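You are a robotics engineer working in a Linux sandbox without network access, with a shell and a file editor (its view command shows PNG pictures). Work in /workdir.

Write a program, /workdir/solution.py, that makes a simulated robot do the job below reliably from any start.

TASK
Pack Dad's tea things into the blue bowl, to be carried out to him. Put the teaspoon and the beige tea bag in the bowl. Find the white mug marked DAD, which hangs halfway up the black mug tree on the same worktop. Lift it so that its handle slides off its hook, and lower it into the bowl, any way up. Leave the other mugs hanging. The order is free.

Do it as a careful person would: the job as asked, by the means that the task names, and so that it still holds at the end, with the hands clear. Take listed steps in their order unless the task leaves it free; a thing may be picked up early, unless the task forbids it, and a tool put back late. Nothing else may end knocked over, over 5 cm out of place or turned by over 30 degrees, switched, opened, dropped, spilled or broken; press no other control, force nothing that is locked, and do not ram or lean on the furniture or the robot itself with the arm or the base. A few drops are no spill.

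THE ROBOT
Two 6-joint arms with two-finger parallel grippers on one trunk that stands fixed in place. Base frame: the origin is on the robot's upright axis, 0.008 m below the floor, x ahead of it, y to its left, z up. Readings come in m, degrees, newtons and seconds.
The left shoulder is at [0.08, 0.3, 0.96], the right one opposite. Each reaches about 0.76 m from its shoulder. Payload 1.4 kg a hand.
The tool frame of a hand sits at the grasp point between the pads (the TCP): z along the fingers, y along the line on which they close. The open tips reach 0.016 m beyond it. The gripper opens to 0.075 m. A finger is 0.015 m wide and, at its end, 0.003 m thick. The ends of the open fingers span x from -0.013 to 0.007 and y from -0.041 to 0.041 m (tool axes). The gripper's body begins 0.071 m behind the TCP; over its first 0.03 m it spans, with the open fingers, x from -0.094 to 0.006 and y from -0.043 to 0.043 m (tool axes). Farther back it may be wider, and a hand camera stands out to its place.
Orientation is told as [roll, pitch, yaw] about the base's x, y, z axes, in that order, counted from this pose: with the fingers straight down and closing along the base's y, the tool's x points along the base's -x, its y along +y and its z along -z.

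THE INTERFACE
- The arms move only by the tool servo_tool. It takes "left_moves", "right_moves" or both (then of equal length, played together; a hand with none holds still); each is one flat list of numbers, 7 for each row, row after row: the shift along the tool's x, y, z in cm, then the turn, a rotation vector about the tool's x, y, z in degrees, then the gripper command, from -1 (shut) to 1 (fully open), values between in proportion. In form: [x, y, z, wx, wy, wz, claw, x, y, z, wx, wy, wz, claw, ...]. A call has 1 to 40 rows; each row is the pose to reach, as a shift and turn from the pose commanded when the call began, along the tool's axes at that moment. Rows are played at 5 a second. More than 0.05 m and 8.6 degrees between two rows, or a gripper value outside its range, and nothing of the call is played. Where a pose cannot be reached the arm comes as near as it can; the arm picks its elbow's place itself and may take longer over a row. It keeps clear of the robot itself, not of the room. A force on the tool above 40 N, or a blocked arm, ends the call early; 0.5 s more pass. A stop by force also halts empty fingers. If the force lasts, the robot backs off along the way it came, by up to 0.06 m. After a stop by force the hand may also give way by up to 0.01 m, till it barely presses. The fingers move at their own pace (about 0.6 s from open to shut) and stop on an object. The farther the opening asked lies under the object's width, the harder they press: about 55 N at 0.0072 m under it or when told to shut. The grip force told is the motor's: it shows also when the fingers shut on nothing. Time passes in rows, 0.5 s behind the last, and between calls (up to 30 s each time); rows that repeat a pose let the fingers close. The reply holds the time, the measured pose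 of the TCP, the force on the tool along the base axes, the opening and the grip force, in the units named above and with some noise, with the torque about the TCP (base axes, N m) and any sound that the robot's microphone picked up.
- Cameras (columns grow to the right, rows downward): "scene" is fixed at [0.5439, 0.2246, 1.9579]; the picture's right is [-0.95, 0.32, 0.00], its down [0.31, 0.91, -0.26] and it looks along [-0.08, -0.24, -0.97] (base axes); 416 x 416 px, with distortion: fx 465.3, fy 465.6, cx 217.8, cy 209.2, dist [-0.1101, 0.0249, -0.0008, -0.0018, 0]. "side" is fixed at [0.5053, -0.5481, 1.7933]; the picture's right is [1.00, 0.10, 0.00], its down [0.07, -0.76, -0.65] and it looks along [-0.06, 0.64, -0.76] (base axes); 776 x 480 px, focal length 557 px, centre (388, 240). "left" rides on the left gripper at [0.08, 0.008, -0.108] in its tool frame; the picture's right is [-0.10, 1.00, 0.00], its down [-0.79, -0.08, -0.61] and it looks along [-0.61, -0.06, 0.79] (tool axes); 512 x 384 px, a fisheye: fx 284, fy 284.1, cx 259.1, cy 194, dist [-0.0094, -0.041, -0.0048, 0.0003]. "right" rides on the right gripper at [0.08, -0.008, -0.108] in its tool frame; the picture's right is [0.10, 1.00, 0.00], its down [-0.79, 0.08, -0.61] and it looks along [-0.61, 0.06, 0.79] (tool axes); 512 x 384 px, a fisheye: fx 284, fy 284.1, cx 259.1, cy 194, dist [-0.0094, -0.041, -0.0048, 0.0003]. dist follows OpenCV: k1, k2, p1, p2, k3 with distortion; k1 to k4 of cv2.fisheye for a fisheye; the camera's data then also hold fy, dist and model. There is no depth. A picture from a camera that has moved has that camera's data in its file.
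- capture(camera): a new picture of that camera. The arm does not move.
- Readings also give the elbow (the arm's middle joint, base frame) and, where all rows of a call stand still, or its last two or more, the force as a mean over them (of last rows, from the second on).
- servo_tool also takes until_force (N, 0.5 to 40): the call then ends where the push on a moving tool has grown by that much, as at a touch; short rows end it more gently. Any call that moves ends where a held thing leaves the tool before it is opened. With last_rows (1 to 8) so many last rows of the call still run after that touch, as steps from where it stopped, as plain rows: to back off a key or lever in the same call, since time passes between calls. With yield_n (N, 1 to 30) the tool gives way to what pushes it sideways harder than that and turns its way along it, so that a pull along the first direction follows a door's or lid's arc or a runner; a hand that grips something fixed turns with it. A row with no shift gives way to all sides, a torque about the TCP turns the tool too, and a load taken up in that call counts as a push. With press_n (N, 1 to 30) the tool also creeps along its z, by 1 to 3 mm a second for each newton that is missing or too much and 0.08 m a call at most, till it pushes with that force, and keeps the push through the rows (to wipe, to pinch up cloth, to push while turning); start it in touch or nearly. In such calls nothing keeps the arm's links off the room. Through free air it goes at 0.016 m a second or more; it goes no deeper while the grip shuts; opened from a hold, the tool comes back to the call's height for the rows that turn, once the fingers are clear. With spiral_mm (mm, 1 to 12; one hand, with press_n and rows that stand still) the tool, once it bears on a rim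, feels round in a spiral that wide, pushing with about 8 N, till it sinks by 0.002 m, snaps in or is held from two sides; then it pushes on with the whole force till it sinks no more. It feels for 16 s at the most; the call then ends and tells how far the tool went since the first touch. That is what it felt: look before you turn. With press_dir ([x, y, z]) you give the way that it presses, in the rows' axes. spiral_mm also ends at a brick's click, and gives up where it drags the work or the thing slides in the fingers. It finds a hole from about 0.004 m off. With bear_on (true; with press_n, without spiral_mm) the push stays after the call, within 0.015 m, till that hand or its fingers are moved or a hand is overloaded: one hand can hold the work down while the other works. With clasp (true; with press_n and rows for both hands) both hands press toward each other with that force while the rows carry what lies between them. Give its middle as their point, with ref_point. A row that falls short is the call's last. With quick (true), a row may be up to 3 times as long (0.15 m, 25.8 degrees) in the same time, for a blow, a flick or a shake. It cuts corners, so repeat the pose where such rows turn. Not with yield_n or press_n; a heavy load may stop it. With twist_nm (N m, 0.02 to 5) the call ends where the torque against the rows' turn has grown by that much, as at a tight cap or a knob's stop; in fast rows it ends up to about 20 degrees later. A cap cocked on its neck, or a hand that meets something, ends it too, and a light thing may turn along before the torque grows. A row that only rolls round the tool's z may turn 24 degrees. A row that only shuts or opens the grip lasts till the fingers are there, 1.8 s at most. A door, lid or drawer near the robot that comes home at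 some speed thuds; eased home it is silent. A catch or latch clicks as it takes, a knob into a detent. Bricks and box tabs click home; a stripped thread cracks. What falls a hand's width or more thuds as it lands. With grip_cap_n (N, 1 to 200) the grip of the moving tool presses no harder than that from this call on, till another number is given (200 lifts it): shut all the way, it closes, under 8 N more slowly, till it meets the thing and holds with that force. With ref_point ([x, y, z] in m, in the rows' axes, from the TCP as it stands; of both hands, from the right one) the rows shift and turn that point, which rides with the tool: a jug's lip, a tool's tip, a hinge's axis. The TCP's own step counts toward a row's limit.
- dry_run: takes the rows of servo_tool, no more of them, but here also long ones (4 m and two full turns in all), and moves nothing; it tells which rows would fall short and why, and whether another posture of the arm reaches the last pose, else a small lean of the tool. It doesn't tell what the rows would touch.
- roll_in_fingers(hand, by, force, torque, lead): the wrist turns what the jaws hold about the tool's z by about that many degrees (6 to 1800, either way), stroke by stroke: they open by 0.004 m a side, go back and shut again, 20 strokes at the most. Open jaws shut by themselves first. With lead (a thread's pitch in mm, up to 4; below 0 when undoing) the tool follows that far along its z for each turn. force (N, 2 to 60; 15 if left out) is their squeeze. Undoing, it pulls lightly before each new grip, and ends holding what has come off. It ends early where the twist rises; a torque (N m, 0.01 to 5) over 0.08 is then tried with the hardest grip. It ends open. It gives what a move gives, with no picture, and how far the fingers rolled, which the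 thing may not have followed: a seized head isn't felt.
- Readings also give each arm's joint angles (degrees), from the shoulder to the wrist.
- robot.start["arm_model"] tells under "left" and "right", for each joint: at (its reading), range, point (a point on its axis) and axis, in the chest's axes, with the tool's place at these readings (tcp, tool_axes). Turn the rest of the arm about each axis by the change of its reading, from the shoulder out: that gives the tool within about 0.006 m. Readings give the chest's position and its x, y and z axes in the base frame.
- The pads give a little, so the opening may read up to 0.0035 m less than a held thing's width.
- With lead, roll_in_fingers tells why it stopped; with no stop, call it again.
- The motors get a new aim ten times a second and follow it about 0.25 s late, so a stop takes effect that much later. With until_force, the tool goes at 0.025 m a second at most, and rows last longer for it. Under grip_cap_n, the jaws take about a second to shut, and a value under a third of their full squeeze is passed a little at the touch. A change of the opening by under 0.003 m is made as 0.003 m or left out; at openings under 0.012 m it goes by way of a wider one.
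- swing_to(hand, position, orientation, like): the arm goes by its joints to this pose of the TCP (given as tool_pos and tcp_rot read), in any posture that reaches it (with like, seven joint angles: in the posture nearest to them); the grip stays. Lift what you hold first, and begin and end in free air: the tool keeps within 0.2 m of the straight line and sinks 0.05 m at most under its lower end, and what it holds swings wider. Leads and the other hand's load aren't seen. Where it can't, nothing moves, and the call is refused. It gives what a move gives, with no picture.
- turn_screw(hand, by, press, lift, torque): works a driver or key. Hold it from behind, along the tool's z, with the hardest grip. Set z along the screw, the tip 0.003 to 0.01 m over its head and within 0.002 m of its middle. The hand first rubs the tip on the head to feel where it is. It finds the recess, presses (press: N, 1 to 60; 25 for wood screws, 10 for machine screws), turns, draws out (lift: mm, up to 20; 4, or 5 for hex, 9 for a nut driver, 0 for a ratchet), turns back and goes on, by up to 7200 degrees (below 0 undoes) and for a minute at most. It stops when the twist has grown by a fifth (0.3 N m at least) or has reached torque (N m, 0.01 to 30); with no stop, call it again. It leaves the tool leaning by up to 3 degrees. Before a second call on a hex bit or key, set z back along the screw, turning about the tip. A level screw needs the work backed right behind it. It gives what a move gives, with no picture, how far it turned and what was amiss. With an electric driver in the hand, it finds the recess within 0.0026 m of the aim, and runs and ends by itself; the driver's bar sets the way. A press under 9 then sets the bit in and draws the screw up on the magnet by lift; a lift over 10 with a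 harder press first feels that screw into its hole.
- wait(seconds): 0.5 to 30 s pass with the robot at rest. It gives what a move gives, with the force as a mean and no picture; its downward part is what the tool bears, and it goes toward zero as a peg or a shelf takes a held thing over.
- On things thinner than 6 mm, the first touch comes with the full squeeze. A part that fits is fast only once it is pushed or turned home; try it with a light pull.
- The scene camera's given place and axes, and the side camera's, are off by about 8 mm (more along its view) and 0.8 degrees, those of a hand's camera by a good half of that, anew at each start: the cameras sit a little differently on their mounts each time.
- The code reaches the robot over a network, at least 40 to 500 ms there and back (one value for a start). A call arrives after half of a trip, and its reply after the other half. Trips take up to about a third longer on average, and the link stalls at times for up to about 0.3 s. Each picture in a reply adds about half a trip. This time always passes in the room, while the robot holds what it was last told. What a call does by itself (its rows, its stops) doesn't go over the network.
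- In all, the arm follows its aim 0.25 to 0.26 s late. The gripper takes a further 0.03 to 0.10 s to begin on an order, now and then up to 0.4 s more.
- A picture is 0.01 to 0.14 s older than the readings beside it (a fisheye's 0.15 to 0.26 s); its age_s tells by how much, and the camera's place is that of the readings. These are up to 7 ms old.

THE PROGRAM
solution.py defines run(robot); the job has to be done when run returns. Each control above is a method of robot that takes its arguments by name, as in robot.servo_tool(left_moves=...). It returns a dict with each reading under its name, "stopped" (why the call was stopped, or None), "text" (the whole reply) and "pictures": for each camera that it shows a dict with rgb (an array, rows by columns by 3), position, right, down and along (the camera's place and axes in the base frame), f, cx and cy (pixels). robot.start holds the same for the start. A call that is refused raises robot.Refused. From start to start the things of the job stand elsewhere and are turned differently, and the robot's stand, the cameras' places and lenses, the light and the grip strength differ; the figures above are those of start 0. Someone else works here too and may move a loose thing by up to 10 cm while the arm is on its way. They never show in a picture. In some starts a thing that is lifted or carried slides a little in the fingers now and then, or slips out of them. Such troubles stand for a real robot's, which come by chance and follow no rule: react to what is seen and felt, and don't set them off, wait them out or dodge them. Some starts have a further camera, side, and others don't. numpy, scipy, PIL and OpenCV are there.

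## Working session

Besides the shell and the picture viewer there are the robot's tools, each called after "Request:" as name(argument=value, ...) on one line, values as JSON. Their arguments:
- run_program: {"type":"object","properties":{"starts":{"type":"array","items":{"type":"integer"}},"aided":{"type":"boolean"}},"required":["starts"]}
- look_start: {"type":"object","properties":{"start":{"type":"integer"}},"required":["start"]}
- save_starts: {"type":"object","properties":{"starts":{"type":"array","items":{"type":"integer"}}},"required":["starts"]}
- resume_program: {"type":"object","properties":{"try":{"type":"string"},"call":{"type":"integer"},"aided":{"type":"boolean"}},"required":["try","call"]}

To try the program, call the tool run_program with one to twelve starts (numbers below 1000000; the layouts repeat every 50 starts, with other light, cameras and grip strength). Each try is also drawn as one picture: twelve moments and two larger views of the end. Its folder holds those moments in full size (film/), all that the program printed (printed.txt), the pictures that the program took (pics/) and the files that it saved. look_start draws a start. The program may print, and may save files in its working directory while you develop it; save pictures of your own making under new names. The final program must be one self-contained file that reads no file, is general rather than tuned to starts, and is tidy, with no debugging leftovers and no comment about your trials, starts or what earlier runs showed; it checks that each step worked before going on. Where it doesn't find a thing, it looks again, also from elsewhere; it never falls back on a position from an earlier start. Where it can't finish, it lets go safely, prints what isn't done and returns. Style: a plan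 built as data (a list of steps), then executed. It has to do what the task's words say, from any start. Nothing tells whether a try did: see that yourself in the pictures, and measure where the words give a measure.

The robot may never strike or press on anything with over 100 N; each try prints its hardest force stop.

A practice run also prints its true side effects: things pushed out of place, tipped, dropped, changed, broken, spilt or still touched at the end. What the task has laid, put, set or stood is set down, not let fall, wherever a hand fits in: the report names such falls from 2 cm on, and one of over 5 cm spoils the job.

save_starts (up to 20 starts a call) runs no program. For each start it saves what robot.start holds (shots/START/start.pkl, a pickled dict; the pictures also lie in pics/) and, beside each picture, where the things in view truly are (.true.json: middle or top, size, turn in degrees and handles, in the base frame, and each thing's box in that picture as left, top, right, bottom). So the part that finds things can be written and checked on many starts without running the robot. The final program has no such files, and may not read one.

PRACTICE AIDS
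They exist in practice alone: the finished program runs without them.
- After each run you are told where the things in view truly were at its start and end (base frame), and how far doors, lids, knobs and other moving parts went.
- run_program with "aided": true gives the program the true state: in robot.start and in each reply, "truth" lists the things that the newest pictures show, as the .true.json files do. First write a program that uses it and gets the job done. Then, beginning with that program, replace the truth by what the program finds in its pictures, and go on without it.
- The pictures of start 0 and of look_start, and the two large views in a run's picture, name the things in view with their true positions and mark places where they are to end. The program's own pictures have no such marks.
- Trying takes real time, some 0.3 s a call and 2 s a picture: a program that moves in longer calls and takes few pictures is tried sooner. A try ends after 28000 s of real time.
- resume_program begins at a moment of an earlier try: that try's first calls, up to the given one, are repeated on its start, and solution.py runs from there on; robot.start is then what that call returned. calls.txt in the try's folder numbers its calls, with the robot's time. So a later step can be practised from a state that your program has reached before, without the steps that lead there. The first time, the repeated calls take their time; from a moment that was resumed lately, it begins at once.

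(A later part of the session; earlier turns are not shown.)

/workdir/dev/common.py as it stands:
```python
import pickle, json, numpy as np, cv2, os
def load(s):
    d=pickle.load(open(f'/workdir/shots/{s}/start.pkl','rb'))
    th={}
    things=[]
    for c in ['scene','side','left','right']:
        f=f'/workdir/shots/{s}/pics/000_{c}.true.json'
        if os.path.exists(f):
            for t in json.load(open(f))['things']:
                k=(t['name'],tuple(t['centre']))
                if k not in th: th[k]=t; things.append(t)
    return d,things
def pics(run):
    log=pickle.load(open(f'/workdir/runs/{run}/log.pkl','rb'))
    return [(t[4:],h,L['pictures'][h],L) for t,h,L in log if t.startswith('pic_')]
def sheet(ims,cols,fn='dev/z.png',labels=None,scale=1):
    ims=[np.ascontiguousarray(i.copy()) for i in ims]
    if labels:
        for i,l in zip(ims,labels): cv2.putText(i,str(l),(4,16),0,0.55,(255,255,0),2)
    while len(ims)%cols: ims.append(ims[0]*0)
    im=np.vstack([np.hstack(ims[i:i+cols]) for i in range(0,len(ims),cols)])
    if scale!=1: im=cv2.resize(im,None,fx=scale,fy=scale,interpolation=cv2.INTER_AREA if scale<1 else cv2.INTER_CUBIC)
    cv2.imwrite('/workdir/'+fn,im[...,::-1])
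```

```bash
cd /workdir && cat src/f_planning.py src/g_arm.py
```

```text
# ---------------------------------------------------------------------------------- planning

# Tool poses for a grip: where it closes, where the approach begins, and where the thing is free.
Grip = namedtuple("Grip", "side at hover way_out opening")

SKIN = {
    "tea bag": BAG,
    "teaspoon": np.vstack([SPOON_HEAD[::3], [(0.044, 0, 0), (0.055, 0, 0.002)],
                           np.linspace((-0.064, 0, 0), (0.024, 0, 0.003), 23)]),
    "mug": np.vstack([lathe([(MUG_RADIUS, 0), (0.0393, 0.046), (0.038, 0.09)], 12), MUG_HANDLE + X * HANDLE_RADIUS])}
MIDDLE = {"tea bag": 0.003 * Z, "teaspoon": 0.003 * Z, "mug": MUG_MIDDLE}
OPEN_TO_TAKE = {"tea bag": FULL_OPENING, "teaspoon": 0.032, "mug": 0.04}
OPEN_TO_LEAVE = {"tea bag": 0.063, "teaspoon": 0.022, "mug": 0.035}
FINGERTIP = np.array([0.001, 0, 0.014])
HOOK_LIFT = 0.108
BOWL_INSIDE = np.array([(0, 0.009), (0.032, 0.009), (0.045, 0.013), (0.053, 0.018), (0.062, 0.031),
                        (0.067, 0.046), (0.071, BOWL_HEIGHT)])


def short_of(wanted, value, scale):
    return (np.maximum(wanted - value, 0) / scale) ** 2


def reach_cost(side, tools):
    room = joint_room(joints_for(side, tools))
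    return np.where(room > 0, short_of(12, room, 10), np.inf)


def clearance(world, side, q, carried, skip=()):
    centres, radii = arm_balls(side, q, carried)
    return (world.distance(centres, (side, *skip)) - radii).min(-1)


def crowding(world, side, tools, opening, skip=()):
    """The cost of tool poses for how near they come to anything; the fingers may touch what is in skip."""
    fingers = world.distance(place(tools, finger_balls(opening)[:, :3]), (side, *skip)).min(-1)
    rest = clearance(world, side, joints_for(side, tools), HAND_BALLS, world.borne_by(side))
    cost = short_of(0.012, fingers, 0.007) + short_of(0.02, rest, 0.01)
    return np.where((fingers > 0.001) & (rest > 0.003), cost, np.inf)


def cheapest(costs, further_cost, count=1, batch=60, limit=3000):
    """The indices and totals of the cheapest entries, once further_cost(indices) is added."""
    order = np.argsort(costs)[:min(limit, np.isfinite(costs).sum())]
    totals = np.full(len(costs), np.inf)
    for first in range(0, len(order), batch):
        if (totals < costs[order[first]]).sum() >= count:
            break
        chosen = order[first:first + batch]
        totals[chosen] = costs[chosen] + further_cost(chosen)
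    best = np.argsort(totals)[:min(count, np.isfinite(totals).sum())]
    return best, totals[best]


def pinches(world, name):
    """Grips from above on a flat thing, the fingertips on the worktop: poses, ways in and out, costs."""
    tilts = np.arange(-50, 51, 5.0)
    if name == "tea bag":
        x, face, skew, lean, tilt = combinations((-0.012, 0, 0.012), (0, 90, 180, 270), (-12, 0, 12), (-3, 0, 3), tilts)
        costs = (x / 0.015) ** 2 + (skew / 10) ** 2 + (lean / 2.5) ** 2
    else:
        x, face, skew, lean, tilt = combinations((-0.05, -0.03, -0.01, 0.01), (0, 180), (-40, -20, 0, 20, 40),
                                                 np.arange(-24, 25, 6.0), tilts)
        costs = ((x - 0.01) / 0.035) ** 2 + (skew / 20) ** 2 + (lean / 10) ** 2
    pose = world.pose(name)
    flat = shift(origin(pose)) @ about(Z, heading(pose))
    slide = along(X, x) @ about(Z, face) if name == "teaspoon" else about(Z, face) @ along(X, x)
    tools = flat @ slide @ about(Z, skew) @ about(X, lean) @ about(Y, -tilt) @ FINGERS_DOWN @ shift(-FINGERTIP)
    lowest = place(tools, finger_balls(OPEN_TO_TAKE[name])[:, :3])[..., 2].min(-1)
    tools = along(Z, pose[2, 3] - lowest) @ tools
    hover = shift(0.025 * (Z - tools[:, :3, 2])) @ tools
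    return tools, hover, hover[:, None], costs + (tilt / 45) ** 2


def handle_grips(world):
    """Grips on the handle of the hanging mug, with the way up and off the hook."""
    dip, skew = combinations(np.arange(-10, 41, 5.0), (-10, 0, 10))
    pose = world.pose("mug")
    tools = (pose @ shift((0.0715, 0, 0.042)) @ about(Z, 180 + skew) @ about(Y, dip - 90) @ FINGERS_DOWN
             @ shift((0.008, 0, 0.008)))
    outward = unit(pose[:3, 0] * (1, 1, 0))
    way = [0.008 * outward + 0.025 * Z, 0.012 * outward + HOOK_LIFT * Z, 0.09 * outward + HOOK_LIFT * Z]
    return tools, tools @ along(Z, -0.06), shift(way) @ tools[:, None], (skew / 6) ** 2 + (dip / 50) ** 2


def placings(name):
    """Poses for a thing in the bowl, before they are brought down onto it."""
    if name == "tea bag":
        turn, pitch, roll, x, y = combinations(np.arange(0, 360, 15), np.arange(-30, 31, 10), np.arange(-30, 31, 10), 0, 0)
    elif name == "teaspoon":
        turn, pitch, roll, x, y = combinations(np.arange(0, 360, 15), (5, 12, 19, 26, 33), np.arange(-45, 46, 15),
                                               (-0.04, -0.03, -0.02, -0.01), (-0.02, 0, 0.02))
    else:
        turn, pitch, roll, x, y = combinations(np.arange(0, 360, 15), np.arange(-100, 1, 10), 0,
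                                               np.arange(-0.02, 0.021, 0.005), (-0.01, 0, 0.01))
    return about(Z, turn) @ shift(np.c_[x, y, 0 * x]) @ about(Y, pitch) @ about(X, roll) @ shift(-MIDDLE[name])


def depth_in_bowl(points):
    """How far each point, in the bowl's axes, lies under its inner surface."""
    return np.interp(length(points[..., :2]), *BOWL_INSIDE.T) - points[..., 2]


def choose_placing(world, side, name, hold):
    """The tool pose that leaves a thing, held at the pose hold, lowest in the bowl, and its cost."""
    bowl = shift(origin(world.pose("bowl")))
    poses = placings(name)
    poses = poses[np.isfinite(reach_cost(side, bowl @ along(Z, 0.04) @ poses @ inv(hold)))]
    fingers = place(inv(hold), finger_balls(OPEN_TO_LEAVE[name])[:, :3])
    rest = depth_in_bowl(place(poses, SKIN[name])).max(-1)
    raised = np.maximum(rest, depth_in_bowl(place(poses, fingers)).max(-1) + 0.002)
    poses = along(Z, raised) @ poses
    off_centre, height = radial(place(poses, MIDDLE[name][None])[:, 0]).T
    tools = bowl @ poses @ inv(hold)
    above = along(Z, 0.065) @ tools
    costs = (height + raised - rest) / 0.01 + short_of(off_centre, 0.035, 0.008)
    costs += reach_cost(side, tools) + reach_cost(side, above)
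    if name == "teaspoon":
        costs += short_of(0.04, length(place(poses, SKIN[name]) - 0.055 * Z).min(-1), 0.009)
    if name == "mug" and world.bearer.get("teaspoon") == "bowl":
        spoon = place(inv(bowl) @ world.pose("teaspoon"), SKIN["teaspoon"])
        costs += short_of(0, mug_distance(place(inv(poses), spoon)).min(-1), 0.008)

    def further(i):
        return sum(crowding(world, side, t[i], OPEN_TO_LEAVE[name], ("bowl", *SKIN)) for t in (tools, above))

    best, totals = cheapest(costs, further, limit=600)
    return (tools[best[0]], totals[0]) if len(best) else (None, np.inf)


def choose_grip(world, name, sides):
    """The grip, with either hand, that is the safest to take and to set down in the bowl."""
    tools, hover, way_out, costs = handle_grips(world) if name == "mug" else pinches(world, name)
    opening = OPEN_TO_TAKE[name]
    best, lowest = None, np.inf
    for side in sides:
        def further(i):
            return (crowding(world, side, tools[i], opening, (name, "worktop"))
                    + crowding(world, side, hover[i], opening, (name, "worktop")))

        reach = reach_cost(side, tools) + reach_cost(side, hover) + reach_cost(side, way_out).max(1)
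        tried = []
        for i, cost in zip(*cheapest(costs + reach, further, count=120)):
            if len(tried) < 8 and all(length(untwist(inv(t) @ tools[i])[3:]) > 12 for t in tried):
                tried.append(tools[i])
                cost += choose_placing(world, side, name, inv(tools[i]) @ world.pose(name))[1]
                if cost < lowest:
                    best, lowest = Grip(side, tools[i], hover[i], way_out[i], opening), cost
    return best, lowest


def choose_viewpoint(world, side, target, facing, avoid, margin):
    """A tool pose from which the hand's camera sees the target, if it can from the way it is facing."""
    bearing = np.degrees(np.arctan2(*(target - SHOULDER * (1, SIDES[side], 1))[1::-1]))
    swing, tilt, roll, away = combinations(np.arange(-60, 61, 15), np.arange(20, 101, 10), (-45, 0, 45),
                                           (0.2, 0.25, 0.3, 0.37, 0.45, 0.55))
    spot = origin(world.mount[side]) + np.outer(away, unit(np.array([-0.33, 0, 0.94])))
    tools = shift(target) @ about(Z, bearing + swing) @ about(Y, -tilt) @ FINGERS_DOWN @ about(Z, roll) @ shift(-spot)
    eyes = origin(tools @ world.mount[side])
    costs = (reach_cost(side, tools) + (away / 0.25) ** 2 + (roll / 60) ** 2 + (swing / 70) ** 2
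             + 5 * (1 - unit(eyes - target) @ facing))
    for eye in avoid:
        costs += short_of(0.15, length(eyes - eye), 0.05)

    def further(i):
        carried = np.vstack([HAND_BALLS, finger_balls(FULL_OPENING)])
        room = clearance(world, side, joints_for(side, tools[i]), carried)
        sight = world.distance(np.linspace(target, eyes[i], 30)[4:], (side, "worktop")).min(0)
        return np.where(room > margin, short_of(0.015, sight, 0.008), np.inf)

    best, totals = cheapest(costs, further)
    return (tools[best[0]], totals[0]) if len(best) else (None, np.inf)


def choose_route(world, side, goal, carried):
    """Joint angles along a smooth, clear way to the goal; a load is kept over the worktop."""
    start, end = world.joints(side), joints_for(side, goal)
    if joint_room(end) < -4:
        raise Setback("the pose is out of reach")
    load = world.borne_by(side)
    ends = clearance(world, side, np.array([start, end]), carried, load)

    def route(bends, count):
        s = np.linspace(0, 1, count)[:, None]
        return start + s * (end - start) + np.sin(np.pi * s * (1, 2, 3)) @ bends

    def judge(q):
        tcp = origin(links(side, q)[-1])
        gone = np.c_[np.zeros(len(q)), np.cumsum(length(np.diff(tcp, axis=1)) + length(np.diff(q, axis=1)) / 1500, 1)]
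        wanted = np.minimum(0.035, np.minimum(ends[0] + 0.3 * gone, ends[1] + 0.3 * (gone[:, -1:] - gone)))
        room = clearance(world, side, q, carried, load)
        cost = short_of(wanted, room, 0.006) + short_of(min(0, joint_room(start)), joint_room(q), 2)
        if load:
            spot = place(inv(world.pose("room")), tcp)
            cost += short_of(0.04, np.minimum(spot[..., 0], -spot[..., 1]), 0.04)
        return 4 * gone[:, -1] + cost.mean(1), room.min(1)

    rng = np.random.default_rng(0)
    bends = np.zeros((3, 6))
    size = np.clip(length(end - start) / 4, 4, 25)
    for scale in size * np.geomspace(1, 0.1, 14):
        trials = bends + scale * rng.normal(size=(40, 3, 6)) * [[1], [0.4], [0.2]] * np.linspace(0, 1, 40)[:, None, None]
        bends = trials[np.argmin(judge(route(trials, 20))[0])]
    q = route(bends, 100)
    if judge(q[None])[1][0] < min(0.008, ends.min() - 0.003):
        raise Setback("found no clear way for the arm")
    return q


# ------------------------------------------------------------------------------------ motion

def between(start, end, count):
    """Poses on the straight way from one pose to another."""
    return start @ twist(np.linspace(0, 1, count)[:, None] * untwist(inv(start) @ end))


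def apart(a, b):
    """The distance and the angle between poses."""
    m = untwist(inv(a) @ b)
    return length(m[..., :3]), length(m[..., 3:])


class Arm:
    """Moves one arm to true poses, making up for its joints' errors and friction."""

    def __init__(self, robot, world, side):
        self.robot, self.world, self.side = robot, world, side
        self.aim = self.reading()
        self.opening = FULL_OPENING

    def reading(self):
        return read_tool(self.world.reply, self.side)

    def width(self):
        return self.world.reply[f"{self.side}_width"]

    def tool(self):
        return self.world.tool(self.side)

    def as_read(self, tool):
        """What the readings would tell with the tool truly at this pose."""
        q = joints_for(self.side, tool @ inv(twist(self.world.part(self.side + " play"))))
        return links(self.side, q - self.world.part(self.side))[-1]

    def send(self, aims, **options):
        for part in np.array_split(aims, len(aims) // 31 + 1):
            moves = untwist(inv(self.aim) @ part) * (100, 100, 100, 1, 1, 1)
            rows = np.c_[moves, np.full(len(part), 2 * self.opening / FULL_OPENING - 1)]
            reply = self.robot.servo_tool(**{f"{self.side}_moves": rows.ravel().tolist()}, **options)
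            self.world.reply, self.aim = reply, part[-1]
            if reply["stopped"]:
                self.aim = self.reading()
                raise Setback(reply["stopped"])

    def play(self, path, step):
        """Go along a dense path of aims, easing in and out."""
        distance, angle = apart(path[:-1], path[1:])
        run = np.r_[0, np.cumsum(np.maximum(distance / step, angle / 4.5) + 1e-9)]
        s = np.linspace(0, 1, int(1.3 * run[-1]) + 2)[1:]
        chosen = np.searchsorted(run, (s - 0.3 * np.sin(2 * np.pi * s) / (2 * np.pi)) * run[-1])
        self.send(path[np.minimum(np.r_[chosen, len(path)], len(path) - 1)])

    def travel(self, goal, stop_short=0.0):
        """Go through free air to a pose, or to a point of the way that much before it."""
        carried = [HAND_BALLS, finger_balls(self.width())]
        load = self.world.borne_by(self.side)
        carried += [balls(place(inv(self.tool()) @ self.world.pose(name), SKIN[name]), 0) for name in load]
        tools = links(self.side, choose_route(self.world, self.side, goal, np.vstack(carried)))[-1]
        tools = tools[:1 + np.argmax(apart(tools, tools[-1])[0] < stop_short + 1e-6)]
        if len(tools) > 1:
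            path = self.as_read(tools)
            lag = untwist(inv(path[0]) @ self.aim) * np.linspace(1, 0, len(path))[:, None]
            self.play(path @ twist(lag), 0.022 if load else 0.032)

    def glide(self, goal, step=0.012, within=None):
        """Go straight to a pose; with within, go on until the tool is that near to it."""
        for _ in range(4):
            aim = self.as_read(goal) @ inv(self.reading()) @ self.aim
            if apart(aim, self.as_read(goal))[0] > 0.025:
                aim = self.as_read(goal)
            self.play(between(self.aim, aim, 60), step)
            if within is None or apart(self.tool(), goal)[0] < within:
                return

    def lower(self, goal, doubt, push):
        """Step down until the tool bears on something, expected within doubt of the goal's height."""
        step, stalled = 0.003, 0.0
        for _ in range(30):
            gap = origin(self.tool()) - origin(goal)
            if gap[2] < -2 * doubt or stalled > (push if gap[2] < doubt else 3 * push):
                return
            nudge = np.r_[np.clip(-gap[:2] / 2, -0.001, 0.001), -step]
            self.send(np.array([shift(nudge) @ self.aim] * 2))
            sunk = gap[2] - (self.tool()[2, 3] - goal[2, 3])
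            stalled = stalled + step - sunk if sunk < 0.6 * step else 0.0

    def back_off(self, distance):
        self.glide(shift(distance / 2 * (Z - self.tool()[:3, 2])) @ self.tool())

    def jaws(self, opening, force=200):
        self.opening = opening
        self.send(np.array([self.aim] * (4 if opening else 8)), grip_cap_n=force)
```

```bash
cd /workdir && cat src/h_job.py src/z_debug.py; cat dev/lib.py dev/sub.py dev/lg.py
```

```text
# ----------------------------------------------------------------------------------- the job

GRIP_FORCE = {"tea bag": 6, "teaspoon": 30, "mug": 200}
HELD_WIDTH = {"tea bag": (0.042, 0.066), "teaspoon": (0.0015, 0.024), "mug": (0.004, 0.022)}
POSTURES = {"bowl": np.eye(4)[None], "tea bag": about(Z, np.arange(0, 90, 15)), "teaspoon": about(Z, np.arange(0, 360, 6))}
PARKED = np.array([-15.0, -40, 95, 75, 0, 0])
LETTERING = np.array([0, MUG_RADIUS, 0.043])


def likeness_to_dad(world, view, mug):
    """How well the side of a mug, unrolled, matches the word DAD; 0 where it does not show."""
    around, up = np.meshgrid(np.radians(np.arange(125, 55, -0.75)), np.arange(0.027, 0.06, 0.0005))
    points = place(mug, np.stack([0.0393 * np.cos(around), 0.0393 * np.sin(around), up], -1))
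    eye = world.eye(view)
    probes = points[20:50:14, 22:72:12].reshape(-1, 3) + 0.003 * mug[:3, 1]
    if (unit(origin(eye) - probes[7]) @ mug[:3, 1] < 0.4 or not view.shows(place(inv(eye), probes)).all()
            or not world.in_sight(origin(eye), probes, [view.camera]).all()):
        return 0.0
    word = np.zeros((120, 300), np.uint8)
    cv2.putText(word, "DAD", (20, 95), cv2.FONT_HERSHEY_COMPLEX, 3, 255, 8)
    left, top, width, height = cv2.boundingRect(word)
    word = cv2.resize(word[top:top + height, left:left + width], (52, 27), interpolation=cv2.INTER_AREA)
    blur = 1.6 * length(origin(eye) - probes[7]) / view.focal[0] / 0.001
    word = cv2.GaussianBlur(np.pad(word, 5).astype(np.float32), (0, 0), blur)
    patch = sample(view.grey, view.pixels(place(inv(eye), points)))
    return float(cv2.matchTemplate(-patch, word, cv2.TM_CCOEFF_NORMED).max())


class Job:
    def __init__(self, robot):
        self.robot = robot
        self.world = World(robot.start)
        self.arms = {side: Arm(robot, self.world, side) for side in SIDES}
        self.fixed_cameras = [camera for camera in ("scene", "side") if camera in robot.start["pictures"]]
        self.seen = set()       # the things that the newest picture showed
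        self.viewpoints = []    # where the hands' cameras have searched from
        self.likeness = np.zeros(len(HOOKS))
        self.grip = self.planned_for = None

    # Looking

    def on_worktop(self, poses):
        """Whether a thing could lie at each pose."""
        points = origin(poses) + 0.012 * Z
        spot = place(inv(self.world.pose("room")), points)
        return (spot[..., 0] > 0) & (spot[..., 1] < 0) & (self.world.distance(points, [*SIDES, "worktop", *SKIN]) > 0.002)

    def search(self, view, name):
        world = self.world
        if name == "bowl":
            return world.search(view, name, POSTURES[name], origin(world.pose(name)), 0.15, lambda p: np.ones(p.shape[:2]))
        middle = origin(world.pose("room") @ shift((0.12, -0.33, 0)))
        return world.search(view, name, POSTURES[name], middle, 0.36, self.on_worktop)

    def study(self, view):
        """Bring the model up to date with one picture."""
        world = self.world
        squeezed = ["tea bag"] if world.bearer.get("tea bag") in SIDES else []
        results = {name: world.track(view, name) for name in world.things if name in world.bearer and name not in squeezed}
        for name in POSTURES:
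            if world.bearer.get(name, "worktop") == "worktop" and results.get(name, False) is False:
                results[name] = self.search(view, name)
                if not results[name] and name != "bowl":
                    world.forget(name)
        self.seen = {name for name, result in results.items() if result}
        if "tree" in self.seen and len(world.hooks) == len(HOOKS):
            for i in HALFWAY_HOOKS:
                self.likeness[i] = max(self.likeness[i], likeness_to_dad(world, view, world.pose("tree") @ HOOKS[i]))

    def look(self, camera):
        self.study(self.world.view(camera, self.robot.capture(camera=camera)["pictures"][camera]))

    def look_at(self, target, facing, sides=SIDES, margin=0.04):
        """Take a hand's camera to a new place from which it sees the target, and look."""
        free = [side for side in sides if not self.world.borne_by(side)]
        options = {side: choose_viewpoint(self.world, side, target, unit(facing), self.viewpoints, margin) for side in free}
        side = min(options, key=lambda s: options[s][1])
        if options[side][0] is None:
            raise Setback("found no place to look from")
        self.arms[side].travel(options[side][0])
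        self.viewpoints.append(origin(options[side][0] @ self.world.mount[side]))
        self.look(side)

    def park(self, side):
        """Take a hand back from the worktop, its camera on the things."""
        tool = links(side, PARKED * (SIDES[side], 1, 1, 1, 1, 1))[-1]
        if apart(self.arms[side].tool(), tool)[0] > 0.03:
            self.arms[side].travel(tool)

    # Steps

    def find_worktop(self, _):
        """Find the bowl and the worktop's corner from above."""
        world = self.world

        def around_bowl(poses):
            x, y = np.moveaxis(place(inv(poses), origin(world.pose("bowl"))[None])[..., 0, :2], -1, 0)
            return (x > 0.02) & (x < 0.3) & (y < -0.02) & (y > -0.5)

        for camera in self.fixed_cameras:
            view = world.view(camera, self.robot.capture(camera=camera)["pictures"][camera])
            if (world.search(view, "bowl", POSTURES["bowl"], 0.55 * X, 0.45, lambda p: np.ones(p.shape[:2]))
                    and world.search(view, "room", about(Z, np.arange(-60, 61, 3)), origin(world.pose("bowl")), 0.45, around_bowl)):
                beside_microwave = world.pose("room") @ shift((0.31, -0.13, 0))
                if not world.search(view, "tree", [about(Z, heading(beside_microwave))], origin(beside_microwave), 0.12,
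                                    lambda p: np.ones(p.shape[:2])):
                    world.put("tree", beside_microwave, spread((0.025, 0.035, 0.0004), (0.3, 0.3, 2)))
                self.study(view)
                return
        raise Setback("the bowl and the worktop are not to be seen")

    def survey(self, _):
        """Look at the worktop with both hands, which also shows the errors of their joints."""
        room = self.world.pose("room")
        for side in SIDES:
            self.park(side)
            self.look(side)
        for side in SIDES:
            self.look_at(origin(room @ shift((0.16, -0.17, 0.08))), 0.5 * Z - room[:3, 0], [side], margin=0.07)
            self.park(side)

    def find_mug(self, _):
        """Read the mugs that hang halfway up the tree."""
        world = self.world
        for hook in (None, *HALFWAY_HOOKS[:1] * 3, *HALFWAY_HOOKS[1:]):
            if hook is not None:
                mug = world.pose("tree") @ HOOKS[hook]
                self.look_at(place(mug, LETTERING)[0], mug[:3, 1])
            if self.likeness.max() > 0.6:
                mug = world.pose("tree") @ world.hooks.pop(self.likeness.argmax())
                world.put("mug", mug, spread(0.0015, (0.7, 0.7, 1.5)), "tree")
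                return
        raise Setback("no mug marked DAD is to be seen")

    def locate(self, name):
        """See the thing anew: first from above, then with the hands from ever other places."""
        world = self.world
        for camera in self.fixed_cameras:
            self.look(camera)
            if name in world.bearer:
                return
        for y in (-0.15, -0.45, -0.3, -0.05, -0.6, -0.2):
            self.look_at(origin(world.pose("room") @ shift((0.13, y, 0))), Z)
            if name in world.bearer:
                return
        raise Setback(f"the {name} is not to be seen")

    def followed(self, name, poses):
        """Poses of the grip, carried along with the newest sighting of the thing."""
        if name not in self.world.bearer:
            raise Setback(f"the {name} is no longer where it was")
        distance, angle = apart(self.planned_for, self.world.pose(name))
        change = self.world.pose(name) @ inv(self.planned_for)
        cost = crowding(self.world, self.grip.side, change @ self.grip.at[None], self.grip.opening, (name, "worktop"))
        if distance > 0.015 or angle > 8 or not np.isfinite(cost):
            raise Setback(f"the {name} lies otherwise than the grip was planned for")
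        return change @ poses

    def reach(self, name):
        """Choose a grip and bring the open fingers round the thing, looking on the way."""
        self.grip, _ = choose_grip(self.world, name, SIDES)
        if self.grip is None:
            raise Setback(f"found no safe grip on the {name}")
        grip, self.planned_for = self.grip, self.world.pose(name)
        arm = self.arms[grip.side]
        for side in SIDES.keys() - {grip.side}:
            self.park(side)
        arm.opening = grip.opening
        arm.travel(grip.hover, stop_short=0.06)
        self.look(grip.side)
        arm.travel(self.followed(name, grip.hover))
        arm.glide(self.followed(name, grip.hover), within=0.003)
        self.look(grip.side)
        near = grip.at @ along(Z, -0.025) if name == "mug" else along(Z, 0.009) @ grip.at
        arm.glide(self.followed(name, near), step=0.008, within=0.002)
        self.look(grip.side)
        at = self.followed(name, grip.at)
        if name == "mug":
            arm.glide(at, step=0.008, within=0.002)
        else:
            arm.lower(at, doubt=0.003, push=0.004)

    def check_hold(self, name):
        low, high = HELD_WIDTH[name]
        if not low < self.arms[self.grip.side].width() < high:
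            raise Setback(f"the {name} is not in the fingers")

    def take(self, name):
        """Shut the fingers and lift the thing free."""
        world, arm = self.world, self.arms[self.grip.side]
        way_out = self.followed(name, self.grip.way_out)
        arm.jaws(0, GRIP_FORCE[name])
        self.check_hold(name)
        world.put(name, world.pose(name), spread(0.004, 4), arm.side)
        for pose in way_out:
            arm.glide(pose, within=0.005)
            self.check_hold(name)
        self.look(arm.side)

    def set_down(self, name):
        """Carry the thing to the bowl, lower it in and let go."""
        world, arm = self.world, self.arms[self.grip.side]
        for _ in range(4):
            goal, _ = choose_placing(world, arm.side, name, inv(arm.tool()) @ world.pose(name))
            if goal is None:
                raise Setback(f"found no way to set the {name} down in the bowl")
            above = along(Z, 0.065) @ goal
            if apart(arm.tool(), above)[0] < 0.012:
                break
            arm.travel(above)
            self.check_hold(name)
            world.loosen(name, spread(0.002, 2))
            self.look(arm.side)
        arm.glide(above, within=0.003)
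        if name == "mug":
            arm.glide(along(Z, 0.025) @ goal, step=0.008, within=0.003)
            arm.lower(goal, doubt=0.015, push=0.006)
        else:
            arm.glide(along(Z, 0.008) @ goal, step=0.008, within=0.002)
            arm.glide(along(Z, 0.002) @ goal, step=0.004)
        self.check_hold(name)
        world.put(name, world.pose(name), spread(0.005, 6), "bowl")
        arm.jaws(OPEN_TO_LEAVE[name], GRIP_FORCE[name])
        arm.back_off(0.08)

    def confirm(self, name):
        self.look(self.grip.side)

    def recover(self, name):
        if self.grip:
            arm = self.arms[self.grip.side]
            if self.world.bearer.get(name) in SIDES:
                self.world.forget(name)
            arm.jaws(self.grip.opening)
            arm.back_off(0.05)

    def withdraw(self, _):
        for side in SIDES:
            self.park(side)
        self.look("scene")


Step = namedtuple("Step", "goal thing actions")
ATTEMPTS = 4
PACKING = (Job.locate, Job.reach, Job.take, Job.set_down, Job.confirm)
PLAN = [
    Step("find the worktop and the bowl", None, (Job.find_worktop, Job.survey)),
    Step("find the mug marked DAD", None, (Job.find_mug,)),
    Step("put the tea bag in the bowl", "tea bag", PACKING),
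    Step("put the teaspoon in the bowl", "teaspoon", PACKING),
    Step("lower the mug into the bowl", "mug", PACKING),
    Step("take the hands clear", None, (Job.withdraw,)),
]


def run(robot):
    job = Job(robot)
    for step in PLAN:
        for _ in range(ATTEMPTS):
            try:
                for action in step.actions:
                    action(job, step.thing)
                break
            except Setback as setback:
                print(f"Trying to {step.goal}: {setback}")
                job.recover(step.thing)
        else:
            print(f"Not done: {step.goal}")


# ---- debugging wrapper
import pickle, traceback, time
np.set_printoptions(precision=3, suppress=True, linewidth=200)
_run = run; _SKIP = ()
class _Rec:
    def __init__(s, r): s.r = r; s.start = r.start; s.Refused = r.Refused; s.log = []; s.truth = None; s.n = 0
    def __getattr__(s, k):
        def f(**kw):
            L = getattr(s.r, k)(**kw); s.log.append((k, kw, L)); s.n += 1
            if k == 'capture': s.truth = L.get('truth')
            if L.get('stopped'): print('   STOP', L['stopped'])
            return L
        return f
_ims = []
def _overlay(w, view):
    im = np.ascontiguousarray((np.clip(view.image, 0, 1.1) ** .7 / 1.07 * 255).astype('uint8'))
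    for n in w.anchor:
        pose = inv(w.eye(view)) @ w.pose(n); o, s = w.outliner(view, n)(pose)
        for q in view.pixels(place(pose, o[s, 0]))[::2]: cv2.circle(im, tuple(int(round(c)) for c in q), 1, (255, 0, 0), -1)
    return cv2.resize(im, (512, 384))
def _wrap(cls, name, after=None, before=None):
    f = getattr(cls, name)
    def g(self, *a, **k):
        if before: before(self, *a, **k)
        r = f(self, *a, **k)
        if after: after(self, r, *a, **k)
        return r
    g.__name__ = name; setattr(cls, name, g)
_tr = []
_om = View.match
def _m(self, *a, **k):
    r = _om(self, *a, **k); self.lastm = r; return r
View.match = _m
_wrap(World, 'track', lambda w, r, v, n: _tr.append(f"{n.replace('tea','').strip()}{ {True:'+',False:'X',None:'.'}[r]}{v.lastm.support:.2f}/{v.lastm.share:.1f}"))
def _st(j, r, v):
    w = j.world; s = ''
    for n, k in (('bowl', 'cereal bowl'), ('tea bag',) * 2, ('teaspoon',) * 2, ('mug',) * 2):
        T = [t for t in getattr(j.robot, 'truth', None) or [] if t['name'] == k]
        if T and n in w.anchor:
            p = place(w.pose(n), np.array({'bowl': (0, 0, .0305), 'mug': (.0185, 0, .046)}.get(n, (0, 0, .0035))))[0]
            e = min((p - t['centre'] for t in T), key=length); s += f" {n[-4:]}{(e*1000).round().astype(int).tolist()}".replace(', ', ',')
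    print(f"  pic{len(_ims)} c{getattr(j.robot,'n',0)} {v.camera}", *_tr, '|', s, f'dad {j.likeness.max():.2f}' if 'mug' not in w.anchor else ''); _tr.clear()
    im = _overlay(w, v); cv2.putText(im, f'{len(_ims)} {v.camera}', (4, 378), 0, .6, (255, 255, 0), 2); _ims.append(im)
_wrap(Job, 'study', _st)
def _snd(a, r, aims, **k):
    L = a.world.reply; h = a.side
    print(f"     c{getattr(a.robot,'n',0)} {h[0]} n{len(aims)} at {origin(a.tool())-Z*a.world.height()} lag {((origin(a.aim)-origin(a.reading()))*1000).round(1)} F {L[h+'_wrist_force']} w {L[h+'_width']} g {L[h+'_gripper_force']}")
_wrap(Arm, 'send', _snd)
def _hold(j, r, n):
    w = j.world; h = inv(w.tool(j.grip.side)) @ w.pose(n); m = untwist(inv(inv(j.grip.at) @ j.planned_for) @ h); print('  hold change', (m[:3] * 1000).round(), m[3:].round())
def _act(f):
    def g(j, n):
        if n in _SKIP: return
        print('>', f.__name__, n); r = f(j, n)
        if f.__name__ == 'take': _hold(j, r, n)
        return r
    return g
PLAN = [s._replace(actions=[_act(f) for f in s.actions]) for s in PLAN]
def run(robot):
    rec = _Rec(robot)
    try: _run(rec)
    except Exception: print(traceback.format_exc()[-900:])
    finally:
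        if not 'replay' in vars(robot): pickle.dump((robot.start, rec.log), open('log.pkl', 'wb'))
        ims = _ims + [_ims[0] * 0] * (-len(_ims) % 12)
        for k in range(0, len(ims), 12): cv2.imwrite(f'ov{k//12}.jpg', np.vstack([np.hstack(ims[i:i + 4]) for i in range(k, k + 12, 4)])[..., ::-1])
        print('\n'.join(['.' * 150] * 0), 'END')
import sys,glob,time,pickle,os
sys.path.insert(0,'/workdir/dev')
from common import *
exec(''.join(open(f).read() for f in sorted(glob.glob('/workdir/src/[a-y]_*.py'))))
np.set_printoptions(precision=4,suppress=True,linewidth=200)
def overlay(w,view,names=None,z=2):
    im=(np.clip(view.image,0,1.1)**.7/1.07*255).astype('uint8'); im=cv2.resize(im,None,fx=z,fy=z,interpolation=cv2.INTER_CUBIC)
    for n in names or list(w.anchor):
        pose=inv(w.eye(view))@w.pose(n); o,s=w.outliner(view,n)(pose)
        for q in view.pixels(place(pose,o[s,0])): cv2.circle(im,tuple(int(round(z*c+(z-1)/2)) for c in q),1,(255,0,0),-1)
    return im
def get(T,n): return next((t for t in T if t['name']==n),None)
def yaw(P): return np.degrees(np.arctan2(P[1,0],P[0,0]))
def truth_world(s):
    st,T=load(s); w=World(st); v=w.view('scene',st['pictures']['scene']); anyw=lambda P:np.ones(P.shape[:-2],bool)
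    w.search(v,'bowl',[np.eye(4)],np.array([.55,0]),.4,anyw); b=origin(w.pose('bowl'))
    def al(P):
        c=np.einsum('...ji,...j->...i',P[...,:3,:3],b-origin(P)); return (c[...,0]>.03)&(c[...,0]<.25)&(c[...,1]<-.03)&(c[...,1]>-.45)
    w.search(v,'room',about(Z,np.arange(-60,61,3.)),b+[-.05,.15,0],.3,al)
    tb=get(T,'cereal bowl'); z=tb['foot_top_z'][0]; R=shift(np.r_[(tb['centre']-b)[:2],z-b[2]])@w.pose('room'); w.x[:]=0; w.x[w.slot['worktop'][2]]=z-NOMINAL_WORKTOP; tiny=spread(1e-3,.1)
    w.put('room',R,tiny)
    for n,k in(('bowl','cereal bowl'),('tea bag',)*2,('teaspoon',)*2):
        t=get(T,k); w.put(n,shift([*t['centre'][:2],z])@about(Z,t['yaw']*(n!='bowl')),tiny)
    m=[t for t in T if t['name']=='mug' and abs(t['centre'][2]-z-.191)<.01 and abs(t['yaw'])>100][0]
    M=shift(m['centre'])@about(Z,m['yaw'])@shift((-.0185,0,-.046)); w.put('mug',M,tiny); w.put('tree',M@inv(HOOKS[0]),tiny); w.hooks.pop(0)
    return w
def desc(side,T):
    z=T[:3,2]; return f"{side[0].upper()} tilt {np.degrees(np.arccos(-z[2])):3.0f} lean {np.degrees(np.arcsin(T[2,1])):3.0f} q {joints_for(side,T).round().astype(int).tolist()}"
import glob
def sub(k,a,b):
    f=glob.glob(f'/workdir/src/{k}_*.py')[0]; s=open(f).read(); assert s.count(a)>=1,(f,a); open(f,'w').write(s.replace(a,b))
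def between(k,a,b,new):
    f=glob.glob(f'/workdir/src/{k}_*.py')[0]; s=open(f).read(); i=s.index(a); j=s.index(b,i+1) if b else len(s); open(f,'w').write(s[:i]+new+s[j:])
import pickle,sys,numpy as np
st,log=pickle.load(open(f'/workdir/runs/{sys.argv[1]}/log.pkl','rb'))
for a in sys.argv[2:]:
    k,kw,L=log[int(a)-1]; print(a,k,{x:(np.round(np.reshape(y,(-1,7))[-1],1) if 'moves' in x else y) for x,y in kw.items()}); print('\n'.join(l for l in L['text'].split('\n') if not l.startswith(('chest','left_' if 'right_moves' in kw else 'right_'))))
```

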